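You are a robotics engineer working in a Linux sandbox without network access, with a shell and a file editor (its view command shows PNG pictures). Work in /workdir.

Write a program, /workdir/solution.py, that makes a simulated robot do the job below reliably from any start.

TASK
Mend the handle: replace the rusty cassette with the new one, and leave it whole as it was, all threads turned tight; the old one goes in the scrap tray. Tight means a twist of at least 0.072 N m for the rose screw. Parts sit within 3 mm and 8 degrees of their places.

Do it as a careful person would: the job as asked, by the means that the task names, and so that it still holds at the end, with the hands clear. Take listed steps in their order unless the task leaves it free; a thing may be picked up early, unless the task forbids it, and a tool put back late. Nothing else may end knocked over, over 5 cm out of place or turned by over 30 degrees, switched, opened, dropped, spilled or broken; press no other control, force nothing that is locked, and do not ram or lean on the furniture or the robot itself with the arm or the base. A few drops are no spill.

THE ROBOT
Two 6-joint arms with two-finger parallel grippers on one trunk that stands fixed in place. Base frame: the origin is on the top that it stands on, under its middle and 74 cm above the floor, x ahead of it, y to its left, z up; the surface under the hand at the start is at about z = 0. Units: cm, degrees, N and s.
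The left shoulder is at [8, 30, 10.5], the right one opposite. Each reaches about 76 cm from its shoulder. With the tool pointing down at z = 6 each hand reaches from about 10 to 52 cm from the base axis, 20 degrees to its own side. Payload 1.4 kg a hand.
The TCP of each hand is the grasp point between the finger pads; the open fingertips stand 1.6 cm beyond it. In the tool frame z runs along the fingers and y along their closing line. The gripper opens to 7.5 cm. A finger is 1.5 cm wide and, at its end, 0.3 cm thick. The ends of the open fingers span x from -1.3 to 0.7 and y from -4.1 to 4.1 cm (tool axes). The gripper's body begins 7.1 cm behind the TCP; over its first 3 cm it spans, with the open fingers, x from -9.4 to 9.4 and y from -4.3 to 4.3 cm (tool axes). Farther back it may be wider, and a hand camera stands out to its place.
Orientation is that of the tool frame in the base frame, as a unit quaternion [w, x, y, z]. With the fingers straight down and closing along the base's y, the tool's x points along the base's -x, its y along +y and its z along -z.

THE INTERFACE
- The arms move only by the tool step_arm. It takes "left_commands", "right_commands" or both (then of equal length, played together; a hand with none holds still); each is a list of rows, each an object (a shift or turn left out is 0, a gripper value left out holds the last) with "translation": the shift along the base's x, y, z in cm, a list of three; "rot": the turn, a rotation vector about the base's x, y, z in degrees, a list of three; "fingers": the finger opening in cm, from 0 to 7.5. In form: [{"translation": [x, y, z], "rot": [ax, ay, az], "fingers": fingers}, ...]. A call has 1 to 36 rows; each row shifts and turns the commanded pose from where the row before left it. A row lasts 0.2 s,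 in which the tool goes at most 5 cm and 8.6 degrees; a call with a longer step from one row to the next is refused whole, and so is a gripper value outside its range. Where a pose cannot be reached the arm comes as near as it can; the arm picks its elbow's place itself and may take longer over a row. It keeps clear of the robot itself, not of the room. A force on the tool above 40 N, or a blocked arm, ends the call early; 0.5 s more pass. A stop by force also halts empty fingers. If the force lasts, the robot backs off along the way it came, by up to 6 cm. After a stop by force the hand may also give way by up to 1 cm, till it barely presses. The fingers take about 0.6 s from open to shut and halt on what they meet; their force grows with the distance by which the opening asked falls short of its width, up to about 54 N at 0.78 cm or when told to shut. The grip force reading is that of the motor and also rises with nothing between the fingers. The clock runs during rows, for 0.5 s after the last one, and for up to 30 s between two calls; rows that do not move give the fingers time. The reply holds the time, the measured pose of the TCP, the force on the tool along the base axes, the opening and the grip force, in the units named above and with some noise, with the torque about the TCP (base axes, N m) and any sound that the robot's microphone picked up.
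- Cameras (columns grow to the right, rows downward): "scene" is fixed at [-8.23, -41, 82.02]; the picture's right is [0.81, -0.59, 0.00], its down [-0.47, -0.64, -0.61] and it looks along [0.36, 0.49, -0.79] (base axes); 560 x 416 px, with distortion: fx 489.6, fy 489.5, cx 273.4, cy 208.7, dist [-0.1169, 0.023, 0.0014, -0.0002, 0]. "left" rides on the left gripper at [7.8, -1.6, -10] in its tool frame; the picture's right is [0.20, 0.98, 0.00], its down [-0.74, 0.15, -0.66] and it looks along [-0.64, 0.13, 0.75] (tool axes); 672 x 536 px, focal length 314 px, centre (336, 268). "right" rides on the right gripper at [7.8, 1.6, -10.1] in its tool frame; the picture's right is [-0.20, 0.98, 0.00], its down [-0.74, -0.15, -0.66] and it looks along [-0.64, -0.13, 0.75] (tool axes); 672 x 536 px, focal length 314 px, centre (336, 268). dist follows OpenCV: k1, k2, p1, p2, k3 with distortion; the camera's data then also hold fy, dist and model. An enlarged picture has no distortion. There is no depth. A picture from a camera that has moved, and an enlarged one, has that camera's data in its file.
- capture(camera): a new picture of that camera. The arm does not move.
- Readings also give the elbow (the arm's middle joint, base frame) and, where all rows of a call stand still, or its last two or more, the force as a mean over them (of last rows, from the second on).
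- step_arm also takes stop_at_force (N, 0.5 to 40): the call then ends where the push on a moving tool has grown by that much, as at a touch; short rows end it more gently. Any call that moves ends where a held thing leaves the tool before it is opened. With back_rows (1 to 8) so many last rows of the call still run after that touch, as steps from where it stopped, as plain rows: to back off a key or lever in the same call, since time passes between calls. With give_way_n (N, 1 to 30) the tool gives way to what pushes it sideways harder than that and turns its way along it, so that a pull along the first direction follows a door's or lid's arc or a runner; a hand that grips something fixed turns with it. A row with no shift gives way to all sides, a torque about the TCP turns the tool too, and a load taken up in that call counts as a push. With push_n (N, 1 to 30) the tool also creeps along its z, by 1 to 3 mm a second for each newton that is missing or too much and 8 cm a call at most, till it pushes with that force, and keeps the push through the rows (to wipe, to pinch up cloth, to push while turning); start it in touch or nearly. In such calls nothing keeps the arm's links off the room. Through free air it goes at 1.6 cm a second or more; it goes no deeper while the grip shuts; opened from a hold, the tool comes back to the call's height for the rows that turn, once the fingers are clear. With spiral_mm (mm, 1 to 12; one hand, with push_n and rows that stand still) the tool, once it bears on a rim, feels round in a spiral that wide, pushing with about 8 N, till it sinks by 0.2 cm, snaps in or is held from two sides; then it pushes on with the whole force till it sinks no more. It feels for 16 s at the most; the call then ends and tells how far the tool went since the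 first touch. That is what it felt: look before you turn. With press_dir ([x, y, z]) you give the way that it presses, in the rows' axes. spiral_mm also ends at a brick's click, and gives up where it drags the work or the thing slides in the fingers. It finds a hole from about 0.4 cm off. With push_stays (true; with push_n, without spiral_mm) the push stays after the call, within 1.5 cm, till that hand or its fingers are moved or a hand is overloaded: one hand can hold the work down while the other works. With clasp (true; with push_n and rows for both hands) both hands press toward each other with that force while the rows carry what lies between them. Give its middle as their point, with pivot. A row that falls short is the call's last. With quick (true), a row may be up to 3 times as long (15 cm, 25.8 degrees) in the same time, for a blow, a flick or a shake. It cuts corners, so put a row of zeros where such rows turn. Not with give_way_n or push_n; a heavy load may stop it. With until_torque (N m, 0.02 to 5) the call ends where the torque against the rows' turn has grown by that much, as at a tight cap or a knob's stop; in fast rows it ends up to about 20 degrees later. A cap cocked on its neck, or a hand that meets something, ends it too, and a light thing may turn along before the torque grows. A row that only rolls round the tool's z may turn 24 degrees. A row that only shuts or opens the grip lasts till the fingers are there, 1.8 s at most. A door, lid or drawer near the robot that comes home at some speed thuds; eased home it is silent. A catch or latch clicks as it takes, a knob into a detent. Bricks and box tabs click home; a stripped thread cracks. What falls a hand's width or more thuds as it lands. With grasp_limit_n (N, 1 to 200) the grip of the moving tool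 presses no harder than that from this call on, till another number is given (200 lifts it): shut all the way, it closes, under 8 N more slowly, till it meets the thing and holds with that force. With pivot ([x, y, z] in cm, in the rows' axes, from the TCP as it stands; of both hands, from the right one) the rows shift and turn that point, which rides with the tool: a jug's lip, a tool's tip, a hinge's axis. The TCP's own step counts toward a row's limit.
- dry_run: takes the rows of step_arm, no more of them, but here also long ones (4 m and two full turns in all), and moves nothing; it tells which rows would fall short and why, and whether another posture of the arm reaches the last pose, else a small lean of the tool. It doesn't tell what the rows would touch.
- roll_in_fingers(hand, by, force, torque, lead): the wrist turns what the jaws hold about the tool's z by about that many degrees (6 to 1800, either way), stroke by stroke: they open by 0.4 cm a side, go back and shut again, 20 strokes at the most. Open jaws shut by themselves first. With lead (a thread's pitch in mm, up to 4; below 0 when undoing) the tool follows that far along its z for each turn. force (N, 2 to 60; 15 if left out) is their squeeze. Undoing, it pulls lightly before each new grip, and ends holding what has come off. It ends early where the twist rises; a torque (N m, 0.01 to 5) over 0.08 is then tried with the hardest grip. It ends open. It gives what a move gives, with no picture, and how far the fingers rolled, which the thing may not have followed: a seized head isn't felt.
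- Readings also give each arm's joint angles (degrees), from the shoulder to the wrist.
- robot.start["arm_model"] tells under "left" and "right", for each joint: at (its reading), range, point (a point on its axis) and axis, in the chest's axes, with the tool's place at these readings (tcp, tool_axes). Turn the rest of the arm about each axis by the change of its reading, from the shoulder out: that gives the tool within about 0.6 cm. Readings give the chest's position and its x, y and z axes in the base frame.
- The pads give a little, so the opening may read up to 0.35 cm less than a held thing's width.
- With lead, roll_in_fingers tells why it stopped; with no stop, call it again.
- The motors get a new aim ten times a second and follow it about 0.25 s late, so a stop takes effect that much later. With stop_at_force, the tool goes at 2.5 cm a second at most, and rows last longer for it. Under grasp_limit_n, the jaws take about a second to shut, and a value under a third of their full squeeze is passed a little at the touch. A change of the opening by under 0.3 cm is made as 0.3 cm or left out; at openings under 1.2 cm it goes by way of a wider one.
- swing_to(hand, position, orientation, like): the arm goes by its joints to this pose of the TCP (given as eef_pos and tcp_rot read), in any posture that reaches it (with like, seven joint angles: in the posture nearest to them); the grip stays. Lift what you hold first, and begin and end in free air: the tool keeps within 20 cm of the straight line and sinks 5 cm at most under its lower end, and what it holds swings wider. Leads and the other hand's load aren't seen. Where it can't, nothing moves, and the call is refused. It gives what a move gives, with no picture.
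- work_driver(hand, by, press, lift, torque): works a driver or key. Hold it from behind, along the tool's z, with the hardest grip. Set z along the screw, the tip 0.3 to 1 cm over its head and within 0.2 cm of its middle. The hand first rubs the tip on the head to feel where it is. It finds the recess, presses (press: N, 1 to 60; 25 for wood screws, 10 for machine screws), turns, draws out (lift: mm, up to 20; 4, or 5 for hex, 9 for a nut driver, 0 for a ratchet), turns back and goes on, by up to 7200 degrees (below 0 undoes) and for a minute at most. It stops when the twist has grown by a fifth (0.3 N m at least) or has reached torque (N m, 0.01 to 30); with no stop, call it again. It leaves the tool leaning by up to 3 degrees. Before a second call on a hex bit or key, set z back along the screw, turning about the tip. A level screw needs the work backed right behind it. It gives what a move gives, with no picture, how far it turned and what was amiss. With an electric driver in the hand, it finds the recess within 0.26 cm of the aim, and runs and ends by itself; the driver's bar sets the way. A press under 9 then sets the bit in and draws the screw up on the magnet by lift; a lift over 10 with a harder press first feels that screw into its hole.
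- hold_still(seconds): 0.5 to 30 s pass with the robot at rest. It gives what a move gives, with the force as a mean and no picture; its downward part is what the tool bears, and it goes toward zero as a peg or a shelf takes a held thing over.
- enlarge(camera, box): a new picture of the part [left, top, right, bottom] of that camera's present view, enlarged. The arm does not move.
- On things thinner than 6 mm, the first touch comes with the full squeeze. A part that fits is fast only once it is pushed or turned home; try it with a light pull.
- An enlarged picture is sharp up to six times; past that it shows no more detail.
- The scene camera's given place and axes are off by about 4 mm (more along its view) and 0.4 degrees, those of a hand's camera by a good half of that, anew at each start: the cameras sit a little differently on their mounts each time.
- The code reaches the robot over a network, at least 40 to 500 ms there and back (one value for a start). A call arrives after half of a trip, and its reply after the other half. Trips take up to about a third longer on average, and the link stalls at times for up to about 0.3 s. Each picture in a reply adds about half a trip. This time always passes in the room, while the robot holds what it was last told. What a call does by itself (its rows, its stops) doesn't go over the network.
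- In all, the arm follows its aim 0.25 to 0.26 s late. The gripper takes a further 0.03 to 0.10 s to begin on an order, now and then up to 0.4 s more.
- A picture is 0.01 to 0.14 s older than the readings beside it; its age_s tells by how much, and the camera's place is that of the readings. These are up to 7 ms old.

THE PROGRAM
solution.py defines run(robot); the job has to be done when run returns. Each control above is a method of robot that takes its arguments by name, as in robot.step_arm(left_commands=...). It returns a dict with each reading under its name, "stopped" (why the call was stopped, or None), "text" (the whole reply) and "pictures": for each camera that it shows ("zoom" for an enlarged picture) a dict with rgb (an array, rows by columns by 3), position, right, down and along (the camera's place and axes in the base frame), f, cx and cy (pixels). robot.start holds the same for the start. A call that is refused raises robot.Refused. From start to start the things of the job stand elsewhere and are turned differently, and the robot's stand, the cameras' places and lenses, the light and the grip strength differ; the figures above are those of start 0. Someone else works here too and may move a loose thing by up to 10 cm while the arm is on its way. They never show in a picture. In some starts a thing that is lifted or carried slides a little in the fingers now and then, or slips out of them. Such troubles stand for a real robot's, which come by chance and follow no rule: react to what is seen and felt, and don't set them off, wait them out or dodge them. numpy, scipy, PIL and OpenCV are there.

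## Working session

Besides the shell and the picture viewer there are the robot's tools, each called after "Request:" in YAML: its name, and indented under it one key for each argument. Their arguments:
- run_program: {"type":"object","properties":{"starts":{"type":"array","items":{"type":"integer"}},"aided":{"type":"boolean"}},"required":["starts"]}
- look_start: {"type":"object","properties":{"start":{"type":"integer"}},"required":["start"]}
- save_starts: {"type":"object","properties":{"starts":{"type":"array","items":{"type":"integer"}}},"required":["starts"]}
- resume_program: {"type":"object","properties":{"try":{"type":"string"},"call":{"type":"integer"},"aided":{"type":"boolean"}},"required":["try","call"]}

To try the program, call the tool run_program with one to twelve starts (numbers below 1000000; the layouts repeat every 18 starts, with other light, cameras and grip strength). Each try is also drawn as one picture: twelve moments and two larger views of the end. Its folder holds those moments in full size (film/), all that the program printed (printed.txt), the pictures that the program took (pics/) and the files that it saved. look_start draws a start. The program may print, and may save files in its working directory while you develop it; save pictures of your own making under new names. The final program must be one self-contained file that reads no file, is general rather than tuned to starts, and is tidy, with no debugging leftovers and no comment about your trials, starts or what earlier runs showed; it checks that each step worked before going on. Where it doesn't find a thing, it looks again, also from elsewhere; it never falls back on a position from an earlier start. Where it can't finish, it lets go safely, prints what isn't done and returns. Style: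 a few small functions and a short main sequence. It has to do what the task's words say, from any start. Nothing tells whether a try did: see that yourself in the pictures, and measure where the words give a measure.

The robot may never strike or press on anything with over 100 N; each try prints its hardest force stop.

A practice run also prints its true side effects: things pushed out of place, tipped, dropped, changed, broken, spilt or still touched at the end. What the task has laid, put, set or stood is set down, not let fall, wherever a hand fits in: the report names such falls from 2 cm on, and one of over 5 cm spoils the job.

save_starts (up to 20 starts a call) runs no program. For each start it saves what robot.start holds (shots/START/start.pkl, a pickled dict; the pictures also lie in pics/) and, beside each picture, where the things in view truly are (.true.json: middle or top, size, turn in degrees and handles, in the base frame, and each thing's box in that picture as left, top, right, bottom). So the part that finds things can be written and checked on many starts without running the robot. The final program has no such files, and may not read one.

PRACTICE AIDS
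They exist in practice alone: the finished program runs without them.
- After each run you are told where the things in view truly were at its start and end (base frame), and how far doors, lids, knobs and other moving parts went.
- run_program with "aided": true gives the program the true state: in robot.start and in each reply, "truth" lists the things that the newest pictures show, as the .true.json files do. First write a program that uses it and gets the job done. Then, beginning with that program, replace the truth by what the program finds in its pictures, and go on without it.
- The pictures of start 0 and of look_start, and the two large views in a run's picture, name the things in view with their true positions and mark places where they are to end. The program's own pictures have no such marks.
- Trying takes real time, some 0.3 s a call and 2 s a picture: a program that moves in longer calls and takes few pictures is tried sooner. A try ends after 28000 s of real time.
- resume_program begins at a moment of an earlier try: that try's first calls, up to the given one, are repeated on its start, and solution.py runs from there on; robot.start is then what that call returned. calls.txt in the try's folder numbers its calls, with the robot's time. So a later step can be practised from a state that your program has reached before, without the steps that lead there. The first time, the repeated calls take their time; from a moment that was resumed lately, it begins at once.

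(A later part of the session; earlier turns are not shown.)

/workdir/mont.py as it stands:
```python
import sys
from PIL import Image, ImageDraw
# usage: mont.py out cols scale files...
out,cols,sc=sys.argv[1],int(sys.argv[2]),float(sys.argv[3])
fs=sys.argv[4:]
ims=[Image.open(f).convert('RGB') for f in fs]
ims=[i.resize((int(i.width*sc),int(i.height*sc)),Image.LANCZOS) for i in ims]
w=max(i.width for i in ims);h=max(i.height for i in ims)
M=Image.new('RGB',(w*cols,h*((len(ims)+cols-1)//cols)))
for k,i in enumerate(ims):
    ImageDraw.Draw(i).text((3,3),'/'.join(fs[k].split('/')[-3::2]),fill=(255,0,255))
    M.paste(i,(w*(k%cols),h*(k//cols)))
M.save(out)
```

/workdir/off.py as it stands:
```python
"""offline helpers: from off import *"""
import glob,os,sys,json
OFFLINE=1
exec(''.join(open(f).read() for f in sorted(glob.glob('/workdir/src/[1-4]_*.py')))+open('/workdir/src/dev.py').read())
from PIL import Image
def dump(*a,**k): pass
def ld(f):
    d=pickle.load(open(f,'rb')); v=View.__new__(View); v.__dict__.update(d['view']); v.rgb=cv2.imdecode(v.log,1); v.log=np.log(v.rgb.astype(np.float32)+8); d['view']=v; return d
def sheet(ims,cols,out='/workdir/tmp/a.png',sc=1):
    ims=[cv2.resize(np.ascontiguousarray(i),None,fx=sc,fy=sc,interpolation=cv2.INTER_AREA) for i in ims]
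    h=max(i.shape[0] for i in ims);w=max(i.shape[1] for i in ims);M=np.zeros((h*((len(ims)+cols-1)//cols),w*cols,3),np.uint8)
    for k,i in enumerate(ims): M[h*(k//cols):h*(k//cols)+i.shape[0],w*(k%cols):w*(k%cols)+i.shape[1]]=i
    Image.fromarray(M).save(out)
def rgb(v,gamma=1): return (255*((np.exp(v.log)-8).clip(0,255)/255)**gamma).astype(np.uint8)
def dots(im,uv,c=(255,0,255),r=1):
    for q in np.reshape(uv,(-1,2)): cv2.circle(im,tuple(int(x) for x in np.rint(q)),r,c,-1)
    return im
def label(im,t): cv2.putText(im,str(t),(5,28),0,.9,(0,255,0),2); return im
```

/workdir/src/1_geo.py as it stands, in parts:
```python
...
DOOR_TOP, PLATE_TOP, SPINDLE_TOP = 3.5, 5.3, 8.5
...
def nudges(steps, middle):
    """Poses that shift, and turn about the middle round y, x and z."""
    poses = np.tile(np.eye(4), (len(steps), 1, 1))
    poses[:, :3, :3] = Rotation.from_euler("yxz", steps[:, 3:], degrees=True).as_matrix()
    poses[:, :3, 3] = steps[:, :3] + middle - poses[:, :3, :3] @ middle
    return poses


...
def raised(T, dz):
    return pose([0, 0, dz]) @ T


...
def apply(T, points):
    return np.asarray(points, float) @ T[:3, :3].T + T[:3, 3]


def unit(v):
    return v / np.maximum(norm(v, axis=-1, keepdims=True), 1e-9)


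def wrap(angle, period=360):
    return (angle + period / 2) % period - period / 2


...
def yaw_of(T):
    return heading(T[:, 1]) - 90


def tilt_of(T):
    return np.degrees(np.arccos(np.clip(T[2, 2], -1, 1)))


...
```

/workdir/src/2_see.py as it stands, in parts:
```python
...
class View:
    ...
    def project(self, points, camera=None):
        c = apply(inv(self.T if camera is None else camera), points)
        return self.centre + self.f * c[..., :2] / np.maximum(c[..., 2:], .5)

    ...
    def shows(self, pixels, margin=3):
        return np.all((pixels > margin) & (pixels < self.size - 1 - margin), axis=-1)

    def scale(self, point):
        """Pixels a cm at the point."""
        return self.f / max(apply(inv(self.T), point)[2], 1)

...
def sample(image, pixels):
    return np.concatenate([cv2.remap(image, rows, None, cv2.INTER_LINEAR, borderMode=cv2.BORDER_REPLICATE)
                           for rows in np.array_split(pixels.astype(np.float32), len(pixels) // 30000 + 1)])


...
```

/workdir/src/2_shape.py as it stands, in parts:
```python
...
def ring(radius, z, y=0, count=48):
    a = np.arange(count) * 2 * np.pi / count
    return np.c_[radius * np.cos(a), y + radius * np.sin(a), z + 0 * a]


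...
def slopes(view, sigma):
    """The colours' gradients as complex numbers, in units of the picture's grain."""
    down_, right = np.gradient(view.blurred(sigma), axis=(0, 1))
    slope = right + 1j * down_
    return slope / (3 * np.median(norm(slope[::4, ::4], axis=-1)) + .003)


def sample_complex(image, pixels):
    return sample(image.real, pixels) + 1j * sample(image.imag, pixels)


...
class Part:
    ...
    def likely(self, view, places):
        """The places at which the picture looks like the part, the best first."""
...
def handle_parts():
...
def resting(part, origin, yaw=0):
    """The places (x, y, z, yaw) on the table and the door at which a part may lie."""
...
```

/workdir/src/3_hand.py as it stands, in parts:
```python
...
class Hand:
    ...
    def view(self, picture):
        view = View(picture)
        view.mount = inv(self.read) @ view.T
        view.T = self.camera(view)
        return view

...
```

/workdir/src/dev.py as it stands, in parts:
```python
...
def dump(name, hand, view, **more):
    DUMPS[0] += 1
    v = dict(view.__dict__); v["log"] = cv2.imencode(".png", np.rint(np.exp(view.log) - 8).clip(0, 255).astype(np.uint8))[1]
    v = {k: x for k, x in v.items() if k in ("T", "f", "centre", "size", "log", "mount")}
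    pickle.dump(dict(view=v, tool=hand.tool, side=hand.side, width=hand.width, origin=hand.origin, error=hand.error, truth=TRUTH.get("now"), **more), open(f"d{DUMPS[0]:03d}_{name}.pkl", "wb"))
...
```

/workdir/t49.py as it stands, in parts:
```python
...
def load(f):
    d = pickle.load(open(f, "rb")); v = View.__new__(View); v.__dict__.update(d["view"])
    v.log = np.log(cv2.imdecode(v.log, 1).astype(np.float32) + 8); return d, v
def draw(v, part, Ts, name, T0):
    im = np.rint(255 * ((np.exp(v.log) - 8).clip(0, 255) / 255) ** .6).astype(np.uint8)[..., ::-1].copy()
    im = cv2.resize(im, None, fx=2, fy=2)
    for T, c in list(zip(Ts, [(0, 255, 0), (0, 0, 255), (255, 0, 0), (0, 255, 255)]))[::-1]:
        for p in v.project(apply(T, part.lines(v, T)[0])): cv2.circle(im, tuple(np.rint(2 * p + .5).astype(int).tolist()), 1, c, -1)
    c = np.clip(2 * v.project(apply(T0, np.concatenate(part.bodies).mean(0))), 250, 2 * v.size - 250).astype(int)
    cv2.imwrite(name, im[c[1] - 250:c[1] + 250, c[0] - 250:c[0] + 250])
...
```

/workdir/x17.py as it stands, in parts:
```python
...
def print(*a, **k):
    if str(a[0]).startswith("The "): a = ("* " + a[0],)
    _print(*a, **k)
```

```bash
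cd /workdir && cat > t52.py <<'EOF'
# pictures after each drop of a bench run: first zoom, with the found pose
from t49 import *
parts = {p.name: p for p in handle_parts()}
def after_drops(run, name="plate"):
    fs = sorted(glob.glob(f"runs/{run}/d*_*.pkl"), key=lambda f: int(re.search(r"/d(\d+)", f)[1]))
    prev = None
    for i, f in enumerate(fs):
        if "wide" in f or "locate" in f or "held" in f:
            d = pickle.load(open(f, "rb"))
            if d["part"] == name and "wide" in f:
                tr = [t for t in d["truth"] if t["name"] == "rose " + name and "centre" in t]
                if tr and (prev is None or norm(np.array(tr[0]["centre"]) - prev) > 1) and i + 1 < len(fs):
                    yield f, fs[i + 1:i + 6], tr[0]
                if tr: prev = np.array(tr[0]["centre"])
if __name__ == "__main__":
    n = 0
    for s in range(12):
        for w, zs, tr in after_drops(f"118_start{s}"):
            for z in zs:
                if "locate" not in z: break
                d, v = load(z)
                if d["found"] is not None:
                    T = d["found"]; c = np.array(tr["centre"]) - d["origin"]
                    dy = wrap(yaw_of(T) - tr["yaw"] - 90, 180)
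                    if tr["tilt"] > 3 or abs(dy) > 8 or tilt_of(T) > 5:
                        print(n, s, z.split("/")[-1], "true", c, tr["tilt"], "found", apply(T, [0, 0, .4]), round(tilt_of(T)), "dyaw", round(dy))
                        draw(v, parts["plate"], [T], f"tmp/tu{n}.png", T); n += 1
                    break
EOF
python3 t52.py
```

```text
0 0 d073_locate.pkl true [4.6 3.2 4.3] 180 found [4.3 3.8 4.3] 0 dyaw -90
1 0 d078_locate.pkl true [ 6.7 -6.   3.9] 180 found [ 6.4 -5.4  3.9] 0 dyaw 89
2 2 d036_locate.pkl true [0.5 2.7 4.3] 180 found [0.7 4.9 4.3] 1 dyaw -90
3 2 d043_locate.pkl true [ 6.3 -7.7  3.9] 180 found [ 6.5 -5.4  3.9] 0 dyaw 90
4 3 d092_locate.pkl true [-6.1 13.   3.9] 0 found [-6.4 14.3  4. ] 0 dyaw 90
5 4 d030_locate.pkl true [-3.3  7.4  6.5] 0 found [-5.3 15.6  4. ] 71 dyaw -32
6 4 d074_locate.pkl true [-6.7 -5.9  3.9] 0 found [-6.3 -5.5  3.9] 1 dyaw 90
7 5 d065_locate.pkl true [ 4.2 -2.   4.4] 12 found [-0.3 -0.3  4.8] 4 dyaw 24
8 5 d110_locate.pkl true [ 3.6 -1.4  4.5] 15 found [ 2.7 -2.9  5.6] 19 dyaw 24
9 5 d353_locate.pkl true [10.4 -4.5  0.4] 0 found [ 0.  -0.4  4.7] 4 dyaw 52
10 7 d090_locate.pkl true [ 7.3 -4.   3.9] 0 found [-0.3 -0.2  4.4] 6 dyaw 37
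11 7 d160_locate.pkl true [  2.3 -11.9   0.9] 168 found [-0.1 -0.3  4.7] 3 dyaw 38
12 7 d167_locate.pkl true [ 8.4 -5.2  3.9] 180 found [ 6.5 -5.4  3.9] 0 dyaw 90
13 8 d206_locate.pkl true [ 4.7 -3.6  3.9] 0 found [-0.2 -0.5  5. ] 4 dyaw 33
14 8 d324_locate.pkl true [3.8 3.5 3.9] 0 found [-0.1  0.   4.3] 3 dyaw 76
15 8 d333_locate.pkl true [-6.8 14.8  3.9] 0 found [-6.4 14.5  3.9] 0 dyaw -90
16 9 d101_locate.pkl true [ 0.4 -3.5  5.7] 50 found [ 3.1 -2.1  5.5] 55 dyaw 49
17 10 d088_locate.pkl true [6.4 0.6 4.3] 180 found [-0.5 -0.4  5.2] 5 dyaw -2
18 10 d096_locate.pkl true [ 8.6 -4.9  2.4] 120 found [-0.1 -0.3  4.6] 1 dyaw 21
19 11 d032_locate.pkl true [-2.1  6.1  6.5] 0 found [-3.4 15.3  3.1] 73 dyaw -52
20 11 d072_locate.pkl true [-1.8 -3.2  5. ] 26 found [ 2.9 -2.6  6.1] 57 dyaw -6
```

```bash
cd /workdir && python3 mont.py tmp/m.png 3 0.8 tmp/tu{0,4,5,6,8,15,16,19,20}.png
```

```text
(no output)
```

View /workdir/tmp/m.png

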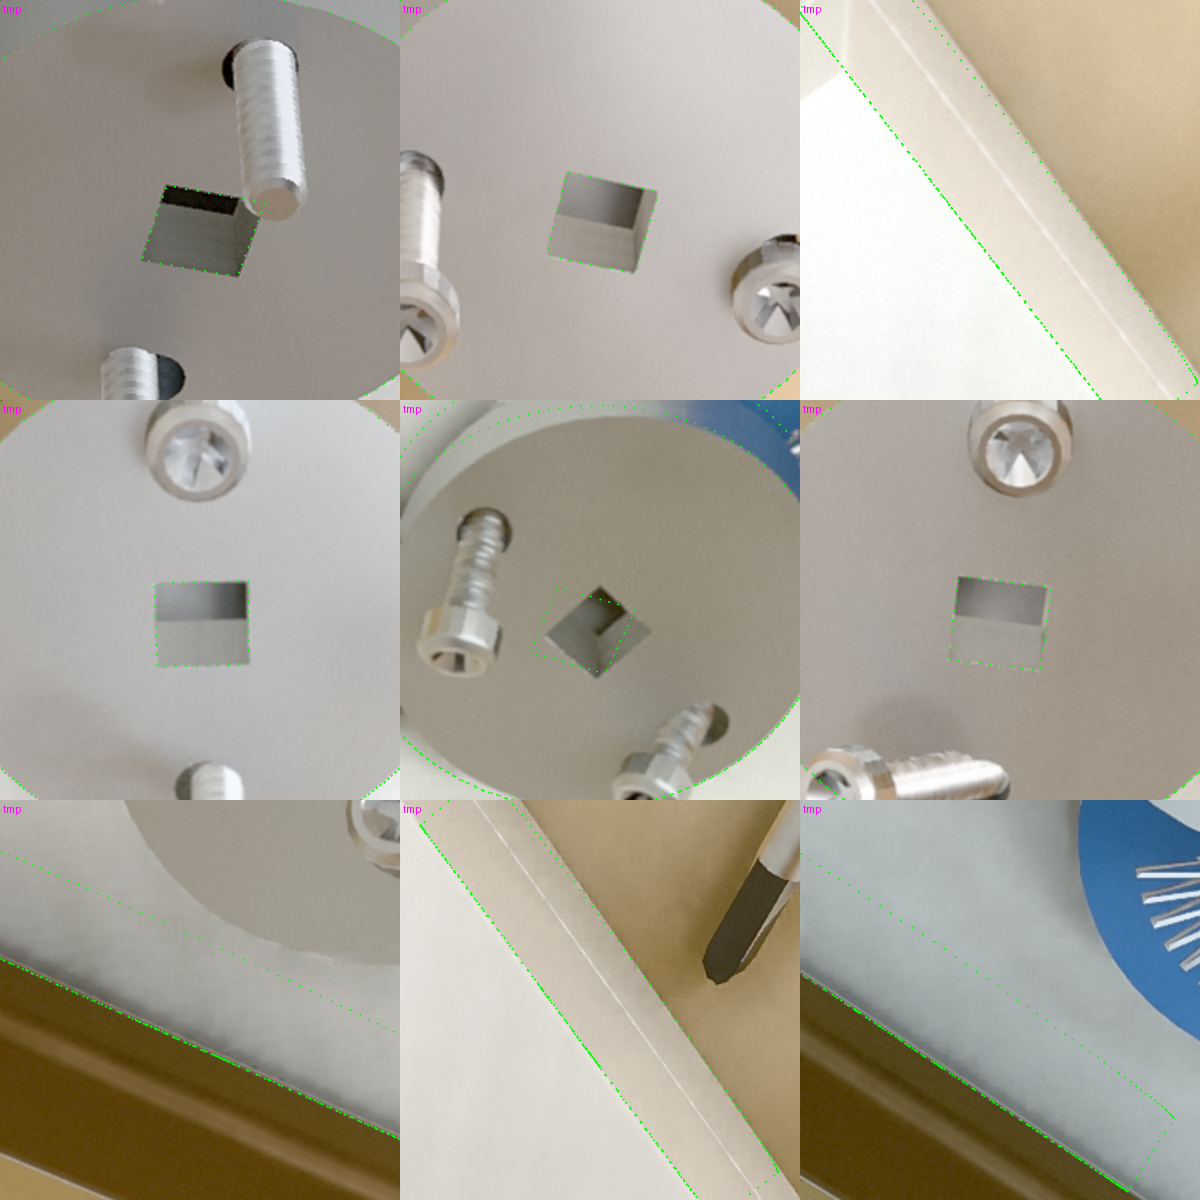

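```bash
cd /workdir && awk '/^DROP/{n++} n==2' runs/118_start1/log.txt | cut -c1-170 | head -12; echo; awk '/^DROP/{n++} n==2' runs/118_start11/log.txt | grep -v "door " | cut -c1-170 | head -24; echo; awk '/^DROP/{n++} n==2' runs/118_start9/log.txt | grep -v "door " | cut -c1-170 | head -16; ls fake.py; grep -n "def \|^class" fake.py
```

```text
DROP plate at [-0.7  6.5  8.6] call 467 [('plate', (0.0, 4.3, 4.5), 15), ('screw', (-1.0, 6.1, 4.6), 46), ('screw', (1.2, 3.1, 4.9), 25)]
* The plate: dropped on purpose.
   door left 4 of 4 3.1 [-0.08 -0.03  0.05] [-0.04  0.13 -0.16]
   see plate [-0.07 -0.01  4.56] -180 -> None 0.68 | err None [([28.3, 1.5, 4.5], 130.0, 15)]
   see plate [0.  0.  4.5] 0 -> None 0.68 | err None [([28.3, 1.5, 4.5], 130.0, 15)]
   see plate [0.9  3.75 3.5 ] -180 -> None 0.68 | err None [([28.3, 1.5, 4.5], 130.0, 15)]
   see plate [-0.85  4.8   3.5 ] -180 -> None 0.68 | err None [([28.3, 1.5, 4.5], 130.0, 15)]
   door right 3 of 3 0.6 [-0.04  0.03 -0.01] [0.12 0.08 0.07]
   see plate [-0.07 -0.01  4.56] -180 -> None 0.68 | err None [([28.3, 1.5, 4.5], 130.0, 15)]
   see plate [0.  0.  4.5] 0 -> None 0.68 | err None [([28.3, 1.5, 4.5], 130.0, 15)]
   see plate [0.55 4.1  3.5 ] -180 -> None 0.68 | err None [([28.3, 1.5, 4.5], 130.0, 15)]
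   see plate [-1.55  4.45  3.5 ] -180 -> None 0.68 | err None [([28.3, 1.5, 4.5], 130.0, 15)]

DROP plate at [-3.3 -2.5  7.2] call 481 [('plate', (-1.8, -3.2, 5.0), 26), ('screw', (-2.1, -1.5, 5.4), 58), ('screw', (-1.5, -4.9, 4.4), 58)]
* The plate: dropped on purpose.
   see plate [0.   0.01 4.53] -0 -> [ 2.61 -2.58  1.37] [ 4.3 57.1  7.4] 0.73 | err [ 4.8 -0.5  2.8] -6 
PLAN plate right yaw 4 lean 90 1008.8 call 489
   see plate [ 2.61 -2.57  5.9 ] 4 -> None 0.73 | err None [([25.8, -4.6, 5.0], -80.0, 26)]
* The plate: it is not where it was.
   see plate [ 2.61 -2.57  5.9 ] 4 -> None 0.73 | err None [([25.8, -4.6, 5.0], -80.0, 26)]
   see plate [0.  0.  4.5] 0 -> None 0.73 | err None [([25.8, -4.6, 5.0], -80.0, 26)]
   see plate [ 3.   -3.95  3.5 ] 4 -> None 0.73 | err None [([25.8, -4.6, 5.0], -80.0, 26)]
   see plate [ 3.  -1.5  3.5] 4 -> None 0.73 | err None [([25.8, -4.6, 5.0], -80.0, 26)]
   see plate [-8.55 11.8   0.  ] 4 -> None 0.73 | err None [([25.8, -4.6, 5.0], -80.0, 26)]
   see plate [ 2.61 -2.57  5.9 ] 4 -> None 0.73 | err None [([25.8, -4.6, 5.0], -80.0, 26)]
   see plate [0.  0.  4.5] 0 -> None 0.73 | err None [([25.8, -4.6, 5.0], -80.0, 26)]
   see plate [ 3.   -3.95  3.5 ] 4 -> None 0.73 | err None [([25.8, -4.6, 5.0], -80.0, 26)]
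   see plate [ 3.   -1.85  3.5 ] 4 -> [ 1.11 -1.6   0.16] [ 7.7 65.4 11.6] 0.76 | err [ 6.3 -1.4  0.6] -3 
* The plate: no hand can take it where it has to go.
   see plate [ 4.11 -3.45  3.66] 7 -> None 0.76 | err None [([25.8, -4.6, 5.0], -80.0, 26)]
   see plate [0.  0.  4.5] 0 -> None 0.76 | err None [([25.8, -4.6, 5.0], -80.0, 26)]
   see plate [-1.55 -2.55  3.5 ] 7 -> [-0.34  0.43  0.12] [-0.1 -1.1  7.4] 0.56 | err [ 0.3 -0.   0.5] 5 
PLAN plate right yaw 45 lean 0 1062.1 call 521
   see plate [-1.89 -2.12  3.62] 15 -> None 0.56 | err None [([25.8, -4.6, 5.0], -80.0, 26)]
* The plate: it is not where it was.
   see plate [-1.89 -2.12  3.62] 15 -> None 0.56 | err None [([25.8, -4.6, 5.0], -80.0, 26)]
   see plate [0.  0.  4.5] 0 -> [ 3.65 -2.1  -0.37] [ 9.2 53.  17.5] 0.7 | err [5.8 0.  1. ] 1 

DROP plate at [-1.5 -3.7  9.3] call 648 [('plate', (0.4, -3.5, 5.7), 50), ('screw', (-0.1, -4.7, 4.3), 62), ('screw', (1.3, -2.3, 6.6), 50)]
* The plate: dropped on purpose.
   see plate [-0.01 -0.02  4.55] -180 -> None 0.61 | err None [([32.2, -9.8, 5.7], 60.0, 50)]
   see plate [0.  0.  4.5] 0 -> None 0.61 | err None [([32.2, -9.8, 5.7], 60.0, 50)]
   see plate [-0.5  -2.55  3.5 ] -180 -> None 0.61 | err None [([32.2, -9.8, 5.7], 60.0, 50)]
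   see plate [ 1.6 -1.5  3.5] -180 -> [ 1.18 -0.6   1.82] [15.2 53.4 28.5] 0.75 | err [3.6 0.2 1.9] 49 
PLAN plate right yaw 0 lean 90 1131.9 call 659
   see plate [ 2.78 -2.1   5.32] -161 -> None 0.75 | err None [([32.2, -9.8, 5.7], 60.0, 50)]
* The plate: it is not where it was.
   see plate [ 2.78 -2.1   5.32] -161 -> [-3.64 -0.1   0.25] [ -0.7 -24.1 -69.6] 0.47 | err [-0.1  0.1  2.2] -10 
PLAN plate right yaw -248 lean 0 1152.9 call 670
   see plate [-0.86 -2.2   5.57] -220 -> None 0.47 | err None [([32.2, -9.8, 5.7], 60.0, 50)]
* The plate: it is not where it was.
   see plate [-0.86 -2.2   5.57] -220 -> [-0.17  0.18  0.28] [  8.3 -23.8   0.7] 0.6 | err [-0.2  0.3  2.4] 3 
* The plate: no hand can take it where it has to go.
   see plate [-1.03 -2.02  5.85] -207 -> [ 0.13 -0.06 -0.15] [ 1.2  3.1 -1.8] 0.65 | err [-0.1  0.2  2.3] -2 
fake.py
3:def truth_of(s):
10:class Fake:
12:    def __init__(s,n):
15:    def step_arm(s,left_commands,right_commands,**o):
40:def sd(self,first=False): self.origin[:]=spindle(); return True
42:def find(job,part): part.T=true_pose(part.name,TRUTH['start'])
43:def survey(job):
```

```bash
cd /workdir && cp -r src src_bak15 && cat > t53.py <<'EOF'
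# collects wide pictures of tumbled parts into ds/
from t49 import *
import os, shutil
os.makedirs("ds", exist_ok=True)
FULL = {"plate": "rose plate", "cover": "rose cover", "lever": "door lever", "new cassette": "new cassette", "rusty cassette": "rusty cassette"}
n = 0
for run in sorted(glob.glob("runs/11[4-9]_start*")) + sorted(glob.glob("runs/12?_start*")):
    fs = sorted(glob.glob(f"{run}/d*_wide.pkl"), key=lambda f: int(re.search(r"/d(\d+)", f)[1]))
    seen = {}
    for f in fs:
        d = pickle.load(open(f, "rb"))
        tr = [t for t in d["truth"] or [] if t["name"] == FULL.get(d["part"]) and "centre" in t]
        if not tr: continue
        c = np.array(tr[0]["centre"]) - d["origin"]
        if tr[0]["tilt"] < 8 and not (d["part"] == "plate" and c[2] > 5.5): continue
        cams = seen.setdefault((d["part"], *np.round(c), tr[0]["tilt"] // 10), [])
        cam = d["view"]["T"][:3, 3]
        _, v = load(f)
        if len(cams) < 3 and all(norm(cam - o) > 4 for o in cams) and v.shows(v.project(c), 60) and norm(cam[:2] - c[:2]) < 17:
            cams.append(cam); d["c"], d["tilt"], d["src"] = c, tr[0]["tilt"], f
            pickle.dump(d, open(f"ds/{n:03d}.pkl", "wb")); print(n, f[5:-9], d["part"], c, d["tilt"], end=" | "); n += 1
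EOF
python3 t53.py
```

```text
0 116_start0/d016 cover [-0.2  2.8  5.8] 23 | 1 116_start0/d026 cover [-0.2  2.8  5.8] 23 | 2 116_start1/d013 cover [-0.5  1.5  6.4] 39 | 3 116_start1/d025 cover [-0.5  1.5  6.4] 39 | 4 116_start2/d030 lever [-2.9 -1.4  4.5] 91 | 5 116_start2/d036 lever [-2.9 -1.4  4.5] 91 | 6 116_start2/d069 lever [-2.9 -1.4  4.5] 91 | 7 116_start3/d021 cover [-2.1  3.1  5.7] 21 | 8 116_start3/d053 cover [-2.1  3.1  5.7] 21 | 9 116_start4/d027 lever [4.  0.3 4.4] 15 | 10 116_start4/d045 lever [4.  0.3 4.4] 15 | 11 116_start4/d051 lever [4.  0.3 4.4] 15 | 12 116_start5/d014 cover [-0.1 -0.1  6.4] 39 | 13 116_start5/d030 cover [-0.1 -0.1  6.4] 39 | 14 116_start5/d046 cover [-0.1 -0.1  6.4] 39 | 15 116_start6/d013 cover [-3.7  4.8  5.4] 164 | 16 116_start6/d019 cover [-3.7  4.8  5.4] 164 | 17 116_start7/d022 cover [0.6 3.5 5.8] 24 | 18 116_start7/d066 cover [0.6 3.5 5.8] 24 | 19 117_start0/d025 cover [-3.5  6.5  4.8] 180 | 20 117_start1/d013 cover [-0.5  1.5  6.3] 40 | 21 117_start1/d037 lever [-12.8  -1.2   2. ] 179 | 22 117_start1/d071 lever [-12.8  -1.2   2. ] 179 | 23 117_start1/d075 lever [-12.8  -1.2   2. ] 179 | 24 117_start3/d015 cover [ 0.2 -2.1  7.8] 25 | 25 117_start3/d029 lever [-2.7  0.2  4.5] 91 | 26 117_start4/d027 lever [ 3.9 -0.   4.4] 15 | 27 117_start4/d037 lever [3.5 6.8 5.5] 179 | 28 117_start5/d014 cover [0.3 0.6 7.3] 17 | 29 118_start0/d077 plate [ 6.7 -6.   3.9] 180 | 30 118_start1/d071 plate [0.  4.3 4.5] 15 | 31 118_start1/d082 plate [0.  4.3 4.5] 15 | 32 118_start1/d084 plate [0.  4.3 4.5] 15 | 33 118_start10/d094 plate [ 8.6 -4.9  2.4] 120 | 34 118_start10/d099 plate [ 8.6 -4.9  2.4] 120 | 35 118_start10/d102 plate [ 8.6 -4.9  2.4] 120 | 36 118_start11/d033 plate [-2.1  6.1  6.5] 0 | 37 118_start11/d071 plate [-1.8 -3.2  5. ] 26 |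 38 118_start11/d074 plate [-1.8 -3.2  5. ] 26 | 39 118_start2/d033 plate [0.5 2.7 4.3] 180 | 40 118_start2/d042 plate [ 6.3 -7.7  3.9] 180 | 41 118_start3/d080 plate [ 4.3 -4.   4.4] 12 | 42 118_start4/d031 plate [-3.3  7.4  6.5] 0 | 43 118_start4/d043 plate [-3.3  7.4  6.5] 0 | 44 118_start4/d054 plate [-3.3  7.4  6.5] 0 | 45 118_start5/d063 plate [ 4.2 -2.   4.4] 12 | 46 118_start5/d081 plate [ 4.2 -2.   4.4] 12 | 47 118_start5/d108 plate [ 3.6 -1.4  4.5] 15 | 48 118_start5/d115 plate [ 3.6 -1.4  4.5] 15 | 49 118_start5/d145 plate [ 3.6 -1.4  4.5] 15 | 50 118_start6/d066 plate [ 1.5 -1.1  5.9] 60 | 51 118_start6/d084 plate [ 1.5 -1.1  5.9] 60 | 52 118_start6/d090 plate [ 1.5 -1.1  5.9] 60 | 53 118_start7/d034 plate [ 5.6 -2.3  4.5] 13 | 54 118_start7/d053 plate [ 5.6 -2.3  4.5] 13 | 55 118_start7/d159 plate [  2.3 -11.9   0.9] 168 | 56 118_start7/d166 plate [ 8.4 -5.2  3.9] 180 | 57 118_start8/d112 plate [ 2.1 -1.6  5. ] 28 | 58 118_start8/d120 plate [ 2.1 -1.6  5. ] 28 | 59 118_start8/d228 plate [ 1.6 -0.8  5.8] 58 | 60 118_start8/d247 plate [ 1.6 -0.8  5.8] 58 | 61 118_start8/d295 plate [ 1.6 -0.8  5.8] 58 | 62 118_start9/d097 plate [ 0.4 -3.5  5.7] 50 | 63 118_start9/d103 plate [ 0.4 -3.5  5.7] 50 | 64 118_start9/d106 plate [ 0.4 -3.5  5.7] 50 | 
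```

```bash
cd /workdir && cat > t54.py <<'EOF'
from t49 import *
ims = []
for n in map(int, sys.argv[1:]):
    d, v = load(f"ds/{n:03d}.pkl")
    im = np.rint(255 * ((np.exp(v.log) - 8).clip(0, 255) / 255) ** .7).astype(np.uint8)[..., ::-1].copy()
    r = int(v.scale(d["c"]) * (8 if d["part"] == "lever" else 4.5))
    c = np.clip(v.project(d["c"]), r, v.size - r).astype(int)
    im = cv2.resize(im[c[1] - r:c[1] + r, c[0] - r:c[0] + r], (240, 240), interpolation=cv2.INTER_CUBIC)
    cv2.putText(im, f"{n} {d['tilt']}", (3, 14), 0, .5, (255, 0, 255), 1); ims.append(im)
ims += [ims[0] * 0] * (-len(ims) % 5)
cv2.imwrite("tmp/m.png", np.vstack([np.hstack(ims[i:i + 5]) for i in range(0, len(ims), 5)]))
EOF
python3 t54.py 0 2 12 15 19 24 28 4 21 27 9 30 33 37 39 42 47 50 57 62
```

```text
(no output)
```

View /workdir/tmp/m.png

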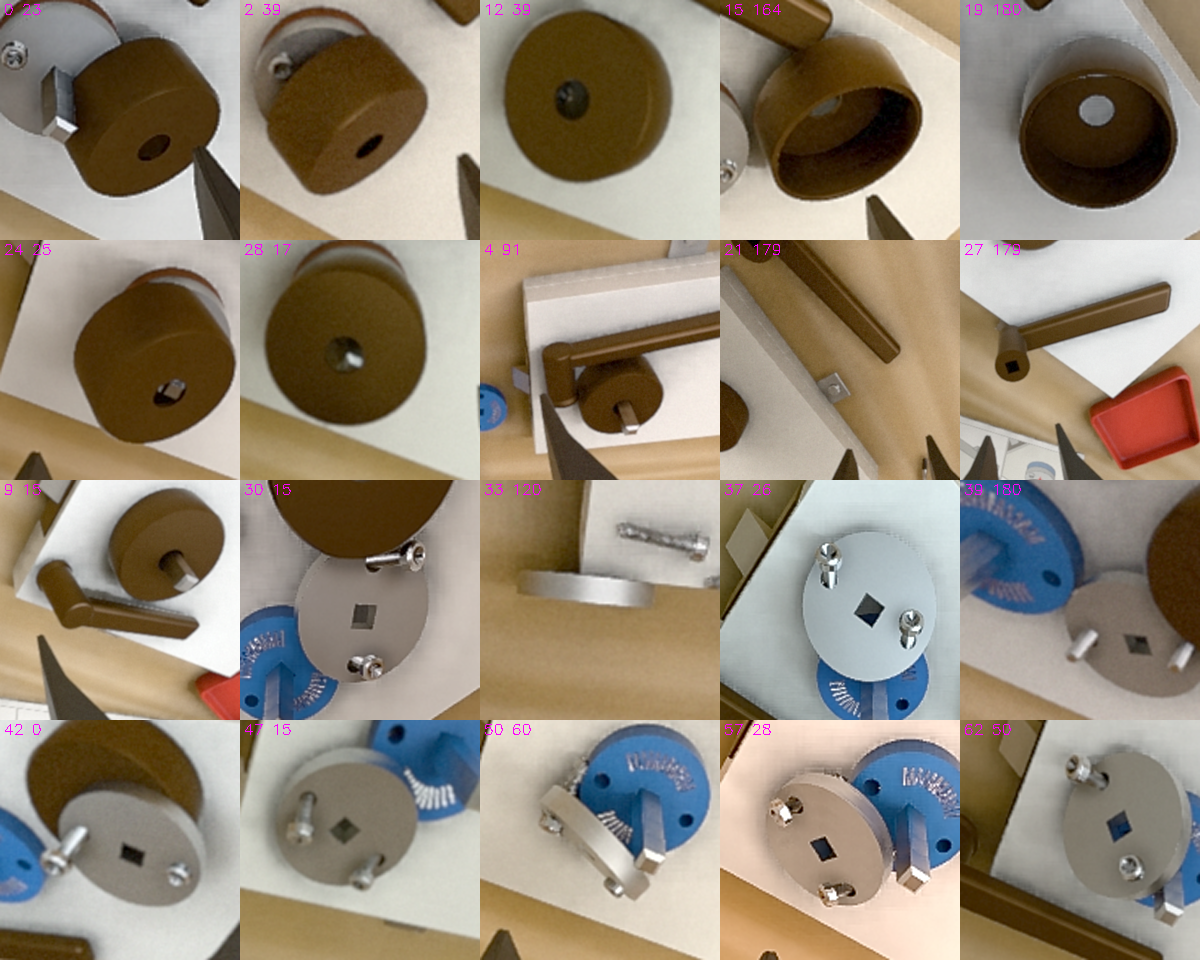

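```bash
cd /workdir && cat > t55.py <<'EOF'
from t49 import *
import os
from multiprocessing import Pool
parts = {p.name: p for p in handle_parts()}
EDGE, COL, POW = (float(os.environ.get(k, d)) for k, d in (("EDGE", .6), ("COL", .5), ("POW", .5)))
def edge_field(view, blur):
    slope = slopes(view, 1)
    return ndimage.gaussian_filter((slope ** 2).sum(-1) / (norm(slope, axis=-1) ** 2 + 1), blur)
def rim(view, image, field, body, poses, gap):
    ways = ring(1, 0, count=24)[:, :2]
    pixels = view.project(body @ poses[:, :3, :3].transpose(0, 2, 1) + poses[:, None, :3, 3])
    corners = np.take_along_axis(pixels, (pixels @ ways.T).argmax(1)[..., None], 1)
    sides, outward = np.roll(corners, -1, 1) - corners, unit(ways + np.roll(ways, -1, 0))
    fall = sum(COL * (sample(image, at - gap * outward) - sample(image, at + gap * outward))
               + EDGE * (sample_complex(field, at) / (outward @ [1, 1j]) ** 2).real * view.shows(at)
               for at in (corners + share * sides for share in (.17, .5, .83))) / 3
    w = norm(sides, axis=-1) ** POW
    return np.array([fall * w, w + 1e-3]).sum(-1)
def tumbled(self, view, T):
    def scores(poses):
        fall, length = sum(rim(view, image, field, points[::2], poses, gap * scale) for points in self.bodies)
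        lowest = (poses[:, 2, :3] @ body.T).min(1) + poses[:, 2, 3]
        return fall / length - abs(lowest - np.clip(lowest, -.2, SPINDLE_TOP - 2)) - (poses[:, 2, 2] < 0) * is_round
    body, alike, scale = np.concatenate(self.bodies), self.alike(view), view.scale(T[:3, 3])
    best, middle = np.repeat(raised(T, .7)[None], 30, 0), (body.min(0) + body.max(0)) / 2
    random, is_round = np.random.default_rng(0), not any(self.box)
    wide = (1.3, 1.3, 1.3, 40, 40, 0) if is_round else (3, 3, 1, 120, 12, 180)
    for i, gap in enumerate(np.maximum(.55 * .82 ** np.arange(11), .12)):
        image, field = cv2.GaussianBlur(alike, (0, 0), gap * scale / 2), edge_field(view, gap * scale / 2) * (1 + gap)
        steps = random.normal(size=(30, 150 if i else 1500, 6))
        steps *= np.minimum(wide, (.8, .8, .8, 30, 30, 10)) * .72 ** i if i else wide
        steps[:, 0] = 0
        poses = np.array([each @ nudges(some, middle) for each, some in zip(best, steps)])
        score = np.array([scores(each) for each in poses])
        best, score = poses[range(30), score.argmax(1)], score.max(1)
    for _ in range(3):
        if score.max() > .2:
            found = best[score.argmax()]
            yield found, score.max()
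            score[norm(best[:, :3, 2] - found[:3, 2], axis=1) < .2] = 0
def one(n):
    d, v = load(f"ds/{n:03d}.pkl"); part = parts[d["part"]]
    body = np.concatenate(part.bodies); mid = (body.min(0) + body.max(0)) / 2
    G = part.likely(v, resting(part, d["origin"]))
    px = lambda p: norm(v.project(p) - v.project(d["c"])) / v.scale(d["c"])
    G = sorted(G, key=lambda T: px(apply(T, mid)))
    if not G: return n, 0, f"{n} {part.name} {d['tilt']} no seed"
    t = time.time(); H = list(tumbled(part, v, G[0])); t = time.time() - t
    tt = (lambda a: min(a, 180 - a)) if part.name != "lever" else (lambda a: a)
    good = [px(apply(T, mid)) < .5 and norm(apply(T, mid) - d["c"]) < 1.1 and abs(tt(tilt_of(T)) - tt(d["tilt"])) < 12 for T, _ in H]
    draw(v, part, [T for T, _ in H], f"tmp/h{n}.png", G[0])
    return n, any(good), f"{n} {part.name} {d['tilt']} seed {px(apply(G[0], mid)):.1f} " + " ".join(f"{'*' * int(g)}{tilt_of(T):.0f}:{s:.2f}" for (T, s), g in zip(H, good)) + f" {t:.0f}s"
if __name__ == "__main__":
    ns = list(map(int, sys.argv[1:])) or range(len(glob.glob("ds/*.pkl")))
    R = Pool(2).map(one, ns)
    print(sum(r[1] for r in R), "of", len(R)); print(" | ".join(r[2] for r in R if not r[1] or sys.argv[1:] or os.environ.get("ALL")))
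EOF
export OMP_NUM_THREADS=1 OPENBLAS_NUM_THREADS=1; time ALL=1 python3 t55.py
```

```text
5 of 65
0 cover 23 seed 0.7 23:0.92 58:0.71 33:0.71 2s | 1 cover 23 seed 0.6 23:0.97 47:0.80 45:0.77 2s | 2 cover 39 seed 1.2 36:0.99 33:0.66 25:0.64 2s | 3 cover 39 seed 1.0 37:1.01 67:0.80 26:0.80 2s | 4 lever 91 seed 0.6 131:0.58 35:0.53 14:0.49 3s | 5 lever 91 seed 11.9 79:0.29 105:0.29 11:0.28 3s | 6 lever 91 seed 11.4 80:0.32 72:0.30 94:0.29 3s | 7 cover 21 seed 1.2 21:1.03 42:0.94 36:0.93 2s | 8 cover 21 seed 1.0 20:1.00 90:0.74 61:0.73 2s | 9 lever 15 seed 1.1 9:0.58 87:0.52 33:0.46 4s | 10 lever 15 seed 1.5 13:0.59 159:0.45 150:0.39 3s | 11 lever 15 seed 0.4 22:0.62 32:0.59 89:0.57 3s | 12 cover 39 seed 1.2 35:1.08 42:1.07 20:1.06 2s | 13 cover 39 seed 0.9 24:0.73 22:0.73 48:0.73 2s | 14 cover 39 seed 0.7 39:1.07 41:1.05 36:1.03 2s | 15 cover 164 seed 0.7 *17:0.77 54:0.64 44:0.63 2s | 16 cover 164 seed 0.5 *16:0.78 48:0.71 43:0.69 2s | 17 cover 24 seed 1.8 23:1.03 36:0.93 46:0.92 2s | 18 cover 24 seed 2.1 13:0.49 68:0.48 9:0.45 2s | 19 cover 180 seed 0.6 22:0.87 82:0.85 42:0.82 2s | 20 cover 40 seed 1.1 *38:0.92 90:0.75 33:0.59 2s | 21 lever 179 seed 1.2 47:0.34 20:0.34 34:0.32 4s | 22 lever 179 seed 0.6 16:0.61 32:0.57 6:0.52 3s | 23 lever 179 seed 2.1 178:0.64 27:0.49 2:0.46 4s | 24 cover 25 seed 1.4 24:1.05 60:0.87 40:0.85 2s | 25 lever 91 seed 7.2 52:0.33 65:0.33 91:0.32 4s | 26 lever 15 seed 1.2 13:0.66 18:0.49 33:0.48 3s | 27 lever 179 seed 0.9 176:0.57 31:0.56 60:0.56 4s | 28 cover 17 seed 0.5 23:1.07 46:1.07 35:1.07 2s | 29 plate 180 seed 0.8 1:0.81 60:0.81 2s | 30 plate 15 seed 0.7 63:0.58 11:0.55 2s | 31 plate 15 seed 0.8 14:0.51 76:0.50 34:0.45 2s | 32 plate 15 seed 0.7 37:0.39 *24:0.38 88:0.36 2s | 33 plate 120 no seed | 34 plate 120 no seed | 35 plate 120 no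 seed | 36 plate 0 seed 0.6 8:0.71 81:0.65 4:0.58 2s | 37 plate 26 seed 0.8 60:0.60 45:0.45 90:0.42 2s | 38 plate 26 seed 4.5 76:0.60 71:0.37 72:0.37 2s | 39 plate 180 seed 2.3 16:0.43 82:0.43 22:0.42 2s | 40 plate 180 seed 0.9 2:0.81 56:0.76 21:0.72 2s | 41 plate 12 seed 0.3 20:0.53 18:0.39 31:0.37 2s | 42 plate 0 seed 1.0 7:0.73 90:0.70 13:0.60 2s | 43 plate 0 seed 0.1 61:0.59 23:0.59 31:0.58 2s | 44 plate 0 seed 1.4 57:0.52 44:0.50 21:0.49 2s | 45 plate 12 seed 0.5 15:0.42 13:0.41 65:0.40 2s | 46 plate 12 seed 1.0 63:0.70 23:0.69 26:0.68 2s | 47 plate 15 seed 1.0 23:0.73 75:0.72 61:0.70 2s | 48 plate 15 seed 0.9 83:0.73 23:0.71 28:0.64 2s | 49 plate 15 seed 0.8 28:0.40 24:0.38 81:0.37 2s | 50 plate 60 seed 0.9 74:0.47 61:0.44 61:0.40 2s | 51 plate 60 seed 0.9 *58:0.65 78:0.60 89:0.50 2s | 52 plate 60 seed 0.7 55:0.49 45:0.38 59:0.36 2s | 53 plate 13 seed 1.8 22:0.72 76:0.72 64:0.67 2s | 54 plate 13 seed 1.1 77:0.66 20:0.65 13:0.48 2s | 55 plate 168 seed 1.8 7:0.71 19:0.69 16:0.69 2s | 56 plate 180 seed 1.6 61:0.83 3:0.83 23:0.75 2s | 57 plate 28 seed 0.9 24:0.60 76:0.58 26:0.47 2s | 58 plate 28 seed 0.5 24:0.44 74:0.43 56:0.42 2s | 59 plate 58 seed 1.0 57:0.59 78:0.55 81:0.42 2s | 60 plate 58 seed 1.7 74:0.34 29:0.32 2s | 61 plate 58 seed 0.4 2:0.53 56:0.50 39:0.49 2s | 62 plate 50 seed 1.1 58:0.60 30:0.52 18:0.51 2s | 63 plate 50 seed 1.2 47:0.70 19:0.69 34:0.69 1s | 64 plate 50 seed 0.9 46:0.66 55:0.62 53:0.56 1s
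real	1m7.976s
user	2m8.863s
sys	0m2.923s
```

```bash
cd /workdir && python3 - <<'EOF'
s = open("t53.py").read()
s = s.replace('    seen = {}\n', '    seen = {}\n    st = pickle.load(open(run + "/start.pkl", "rb")).get("truth") if os.path.exists(run + "/start.pkl") else None\n    if not st: continue\n    S = np.array([t for t in st if t["name"] == "rose cover"][0]["centre"]) * [1, 1, 0]\n')
s = s.replace('- d["origin"]', '- S')
open("t53.py", "w").write(s)
EOF
python3 t53.py | tr '|' '\n' | wc -l; export OMP_NUM_THREADS=1 OPENBLAS_NUM_THREADS=1; python3 t55.py
```

```text
64
34 of 65
5 lever 91 seed 2.8 131:0.58 35:0.53 14:0.49 3s | 6 lever 91 seed 11.3 79:0.29 105:0.29 11:0.28 4s | 7 lever 91 seed 9.7 80:0.32 72:0.30 94:0.29 4s | 9 lever 15 seed 1.3 9:0.58 87:0.52 33:0.46 4s | 11 lever 15 seed 0.6 22:0.62 32:0.59 89:0.57 4s | 18 cover 180 seed 0.3 22:0.87 82:0.85 42:0.82 2s | 20 lever 179 seed 1.6 47:0.34 20:0.34 34:0.32 4s | 21 lever 179 seed 0.3 16:0.61 32:0.57 6:0.52 4s | 24 lever 91 seed 7.4 52:0.33 65:0.33 91:0.32 4s | 26 lever 179 seed 1.3 174:0.60 29:0.56 149:0.53 4s | 30 plate 15 seed 0.5 14:0.51 76:0.50 34:0.45 2s | 32 plate 180 seed 0.5 67:0.47 12:0.46 64:0.43 1s | 33 plate 120 no seed | 34 plate 120 no seed | 35 plate 120 no seed | 37 plate 26 seed 2.0 60:0.60 45:0.45 90:0.42 2s | 38 plate 26 seed 4.9 76:0.60 71:0.37 72:0.37 2s | 39 plate 180 seed 0.6 16:0.43 82:0.43 22:0.42 2s | 41 plate 12 seed 0.4 21:0.54 90:0.53 16:0.51 2s | 43 plate 0 seed 0.5 61:0.59 23:0.59 31:0.58 2s | 44 plate 0 seed 0.9 57:0.52 44:0.50 21:0.49 2s | 45 plate 12 seed 0.5 25:0.55 84:0.50 18:0.48 2s | 47 plate 15 seed 0.1 23:0.73 75:0.72 61:0.70 2s | 49 plate 15 seed 0.3 28:0.40 85:0.36 2:0.35 2s | 50 plate 60 seed 0.8 74:0.47 61:0.44 61:0.40 2s | 52 plate 60 seed 0.5 55:0.49 45:0.38 59:0.36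 2s | 53 plate 13 seed 0.1 22:0.72 76:0.72 64:0.67 2s | 57 plate 28 seed 0.0 24:0.44 74:0.43 56:0.42 2s | 59 plate 58 seed 1.3 74:0.34 29:0.32 2s | 60 plate 58 seed 0.1 2:0.53 56:0.50 39:0.49 2s | 64 plate 50 seed 0.9 46:0.66 55:0.62 53:0.56 2s
```

```bash
cd /workdir && rm ds/064.pkl && python3 mont.py tmp/m.png 4 0.6 tmp/h{5,9,11,18,21,26,30,37,41,43,47,52}.png
```

```text
(no output)
```

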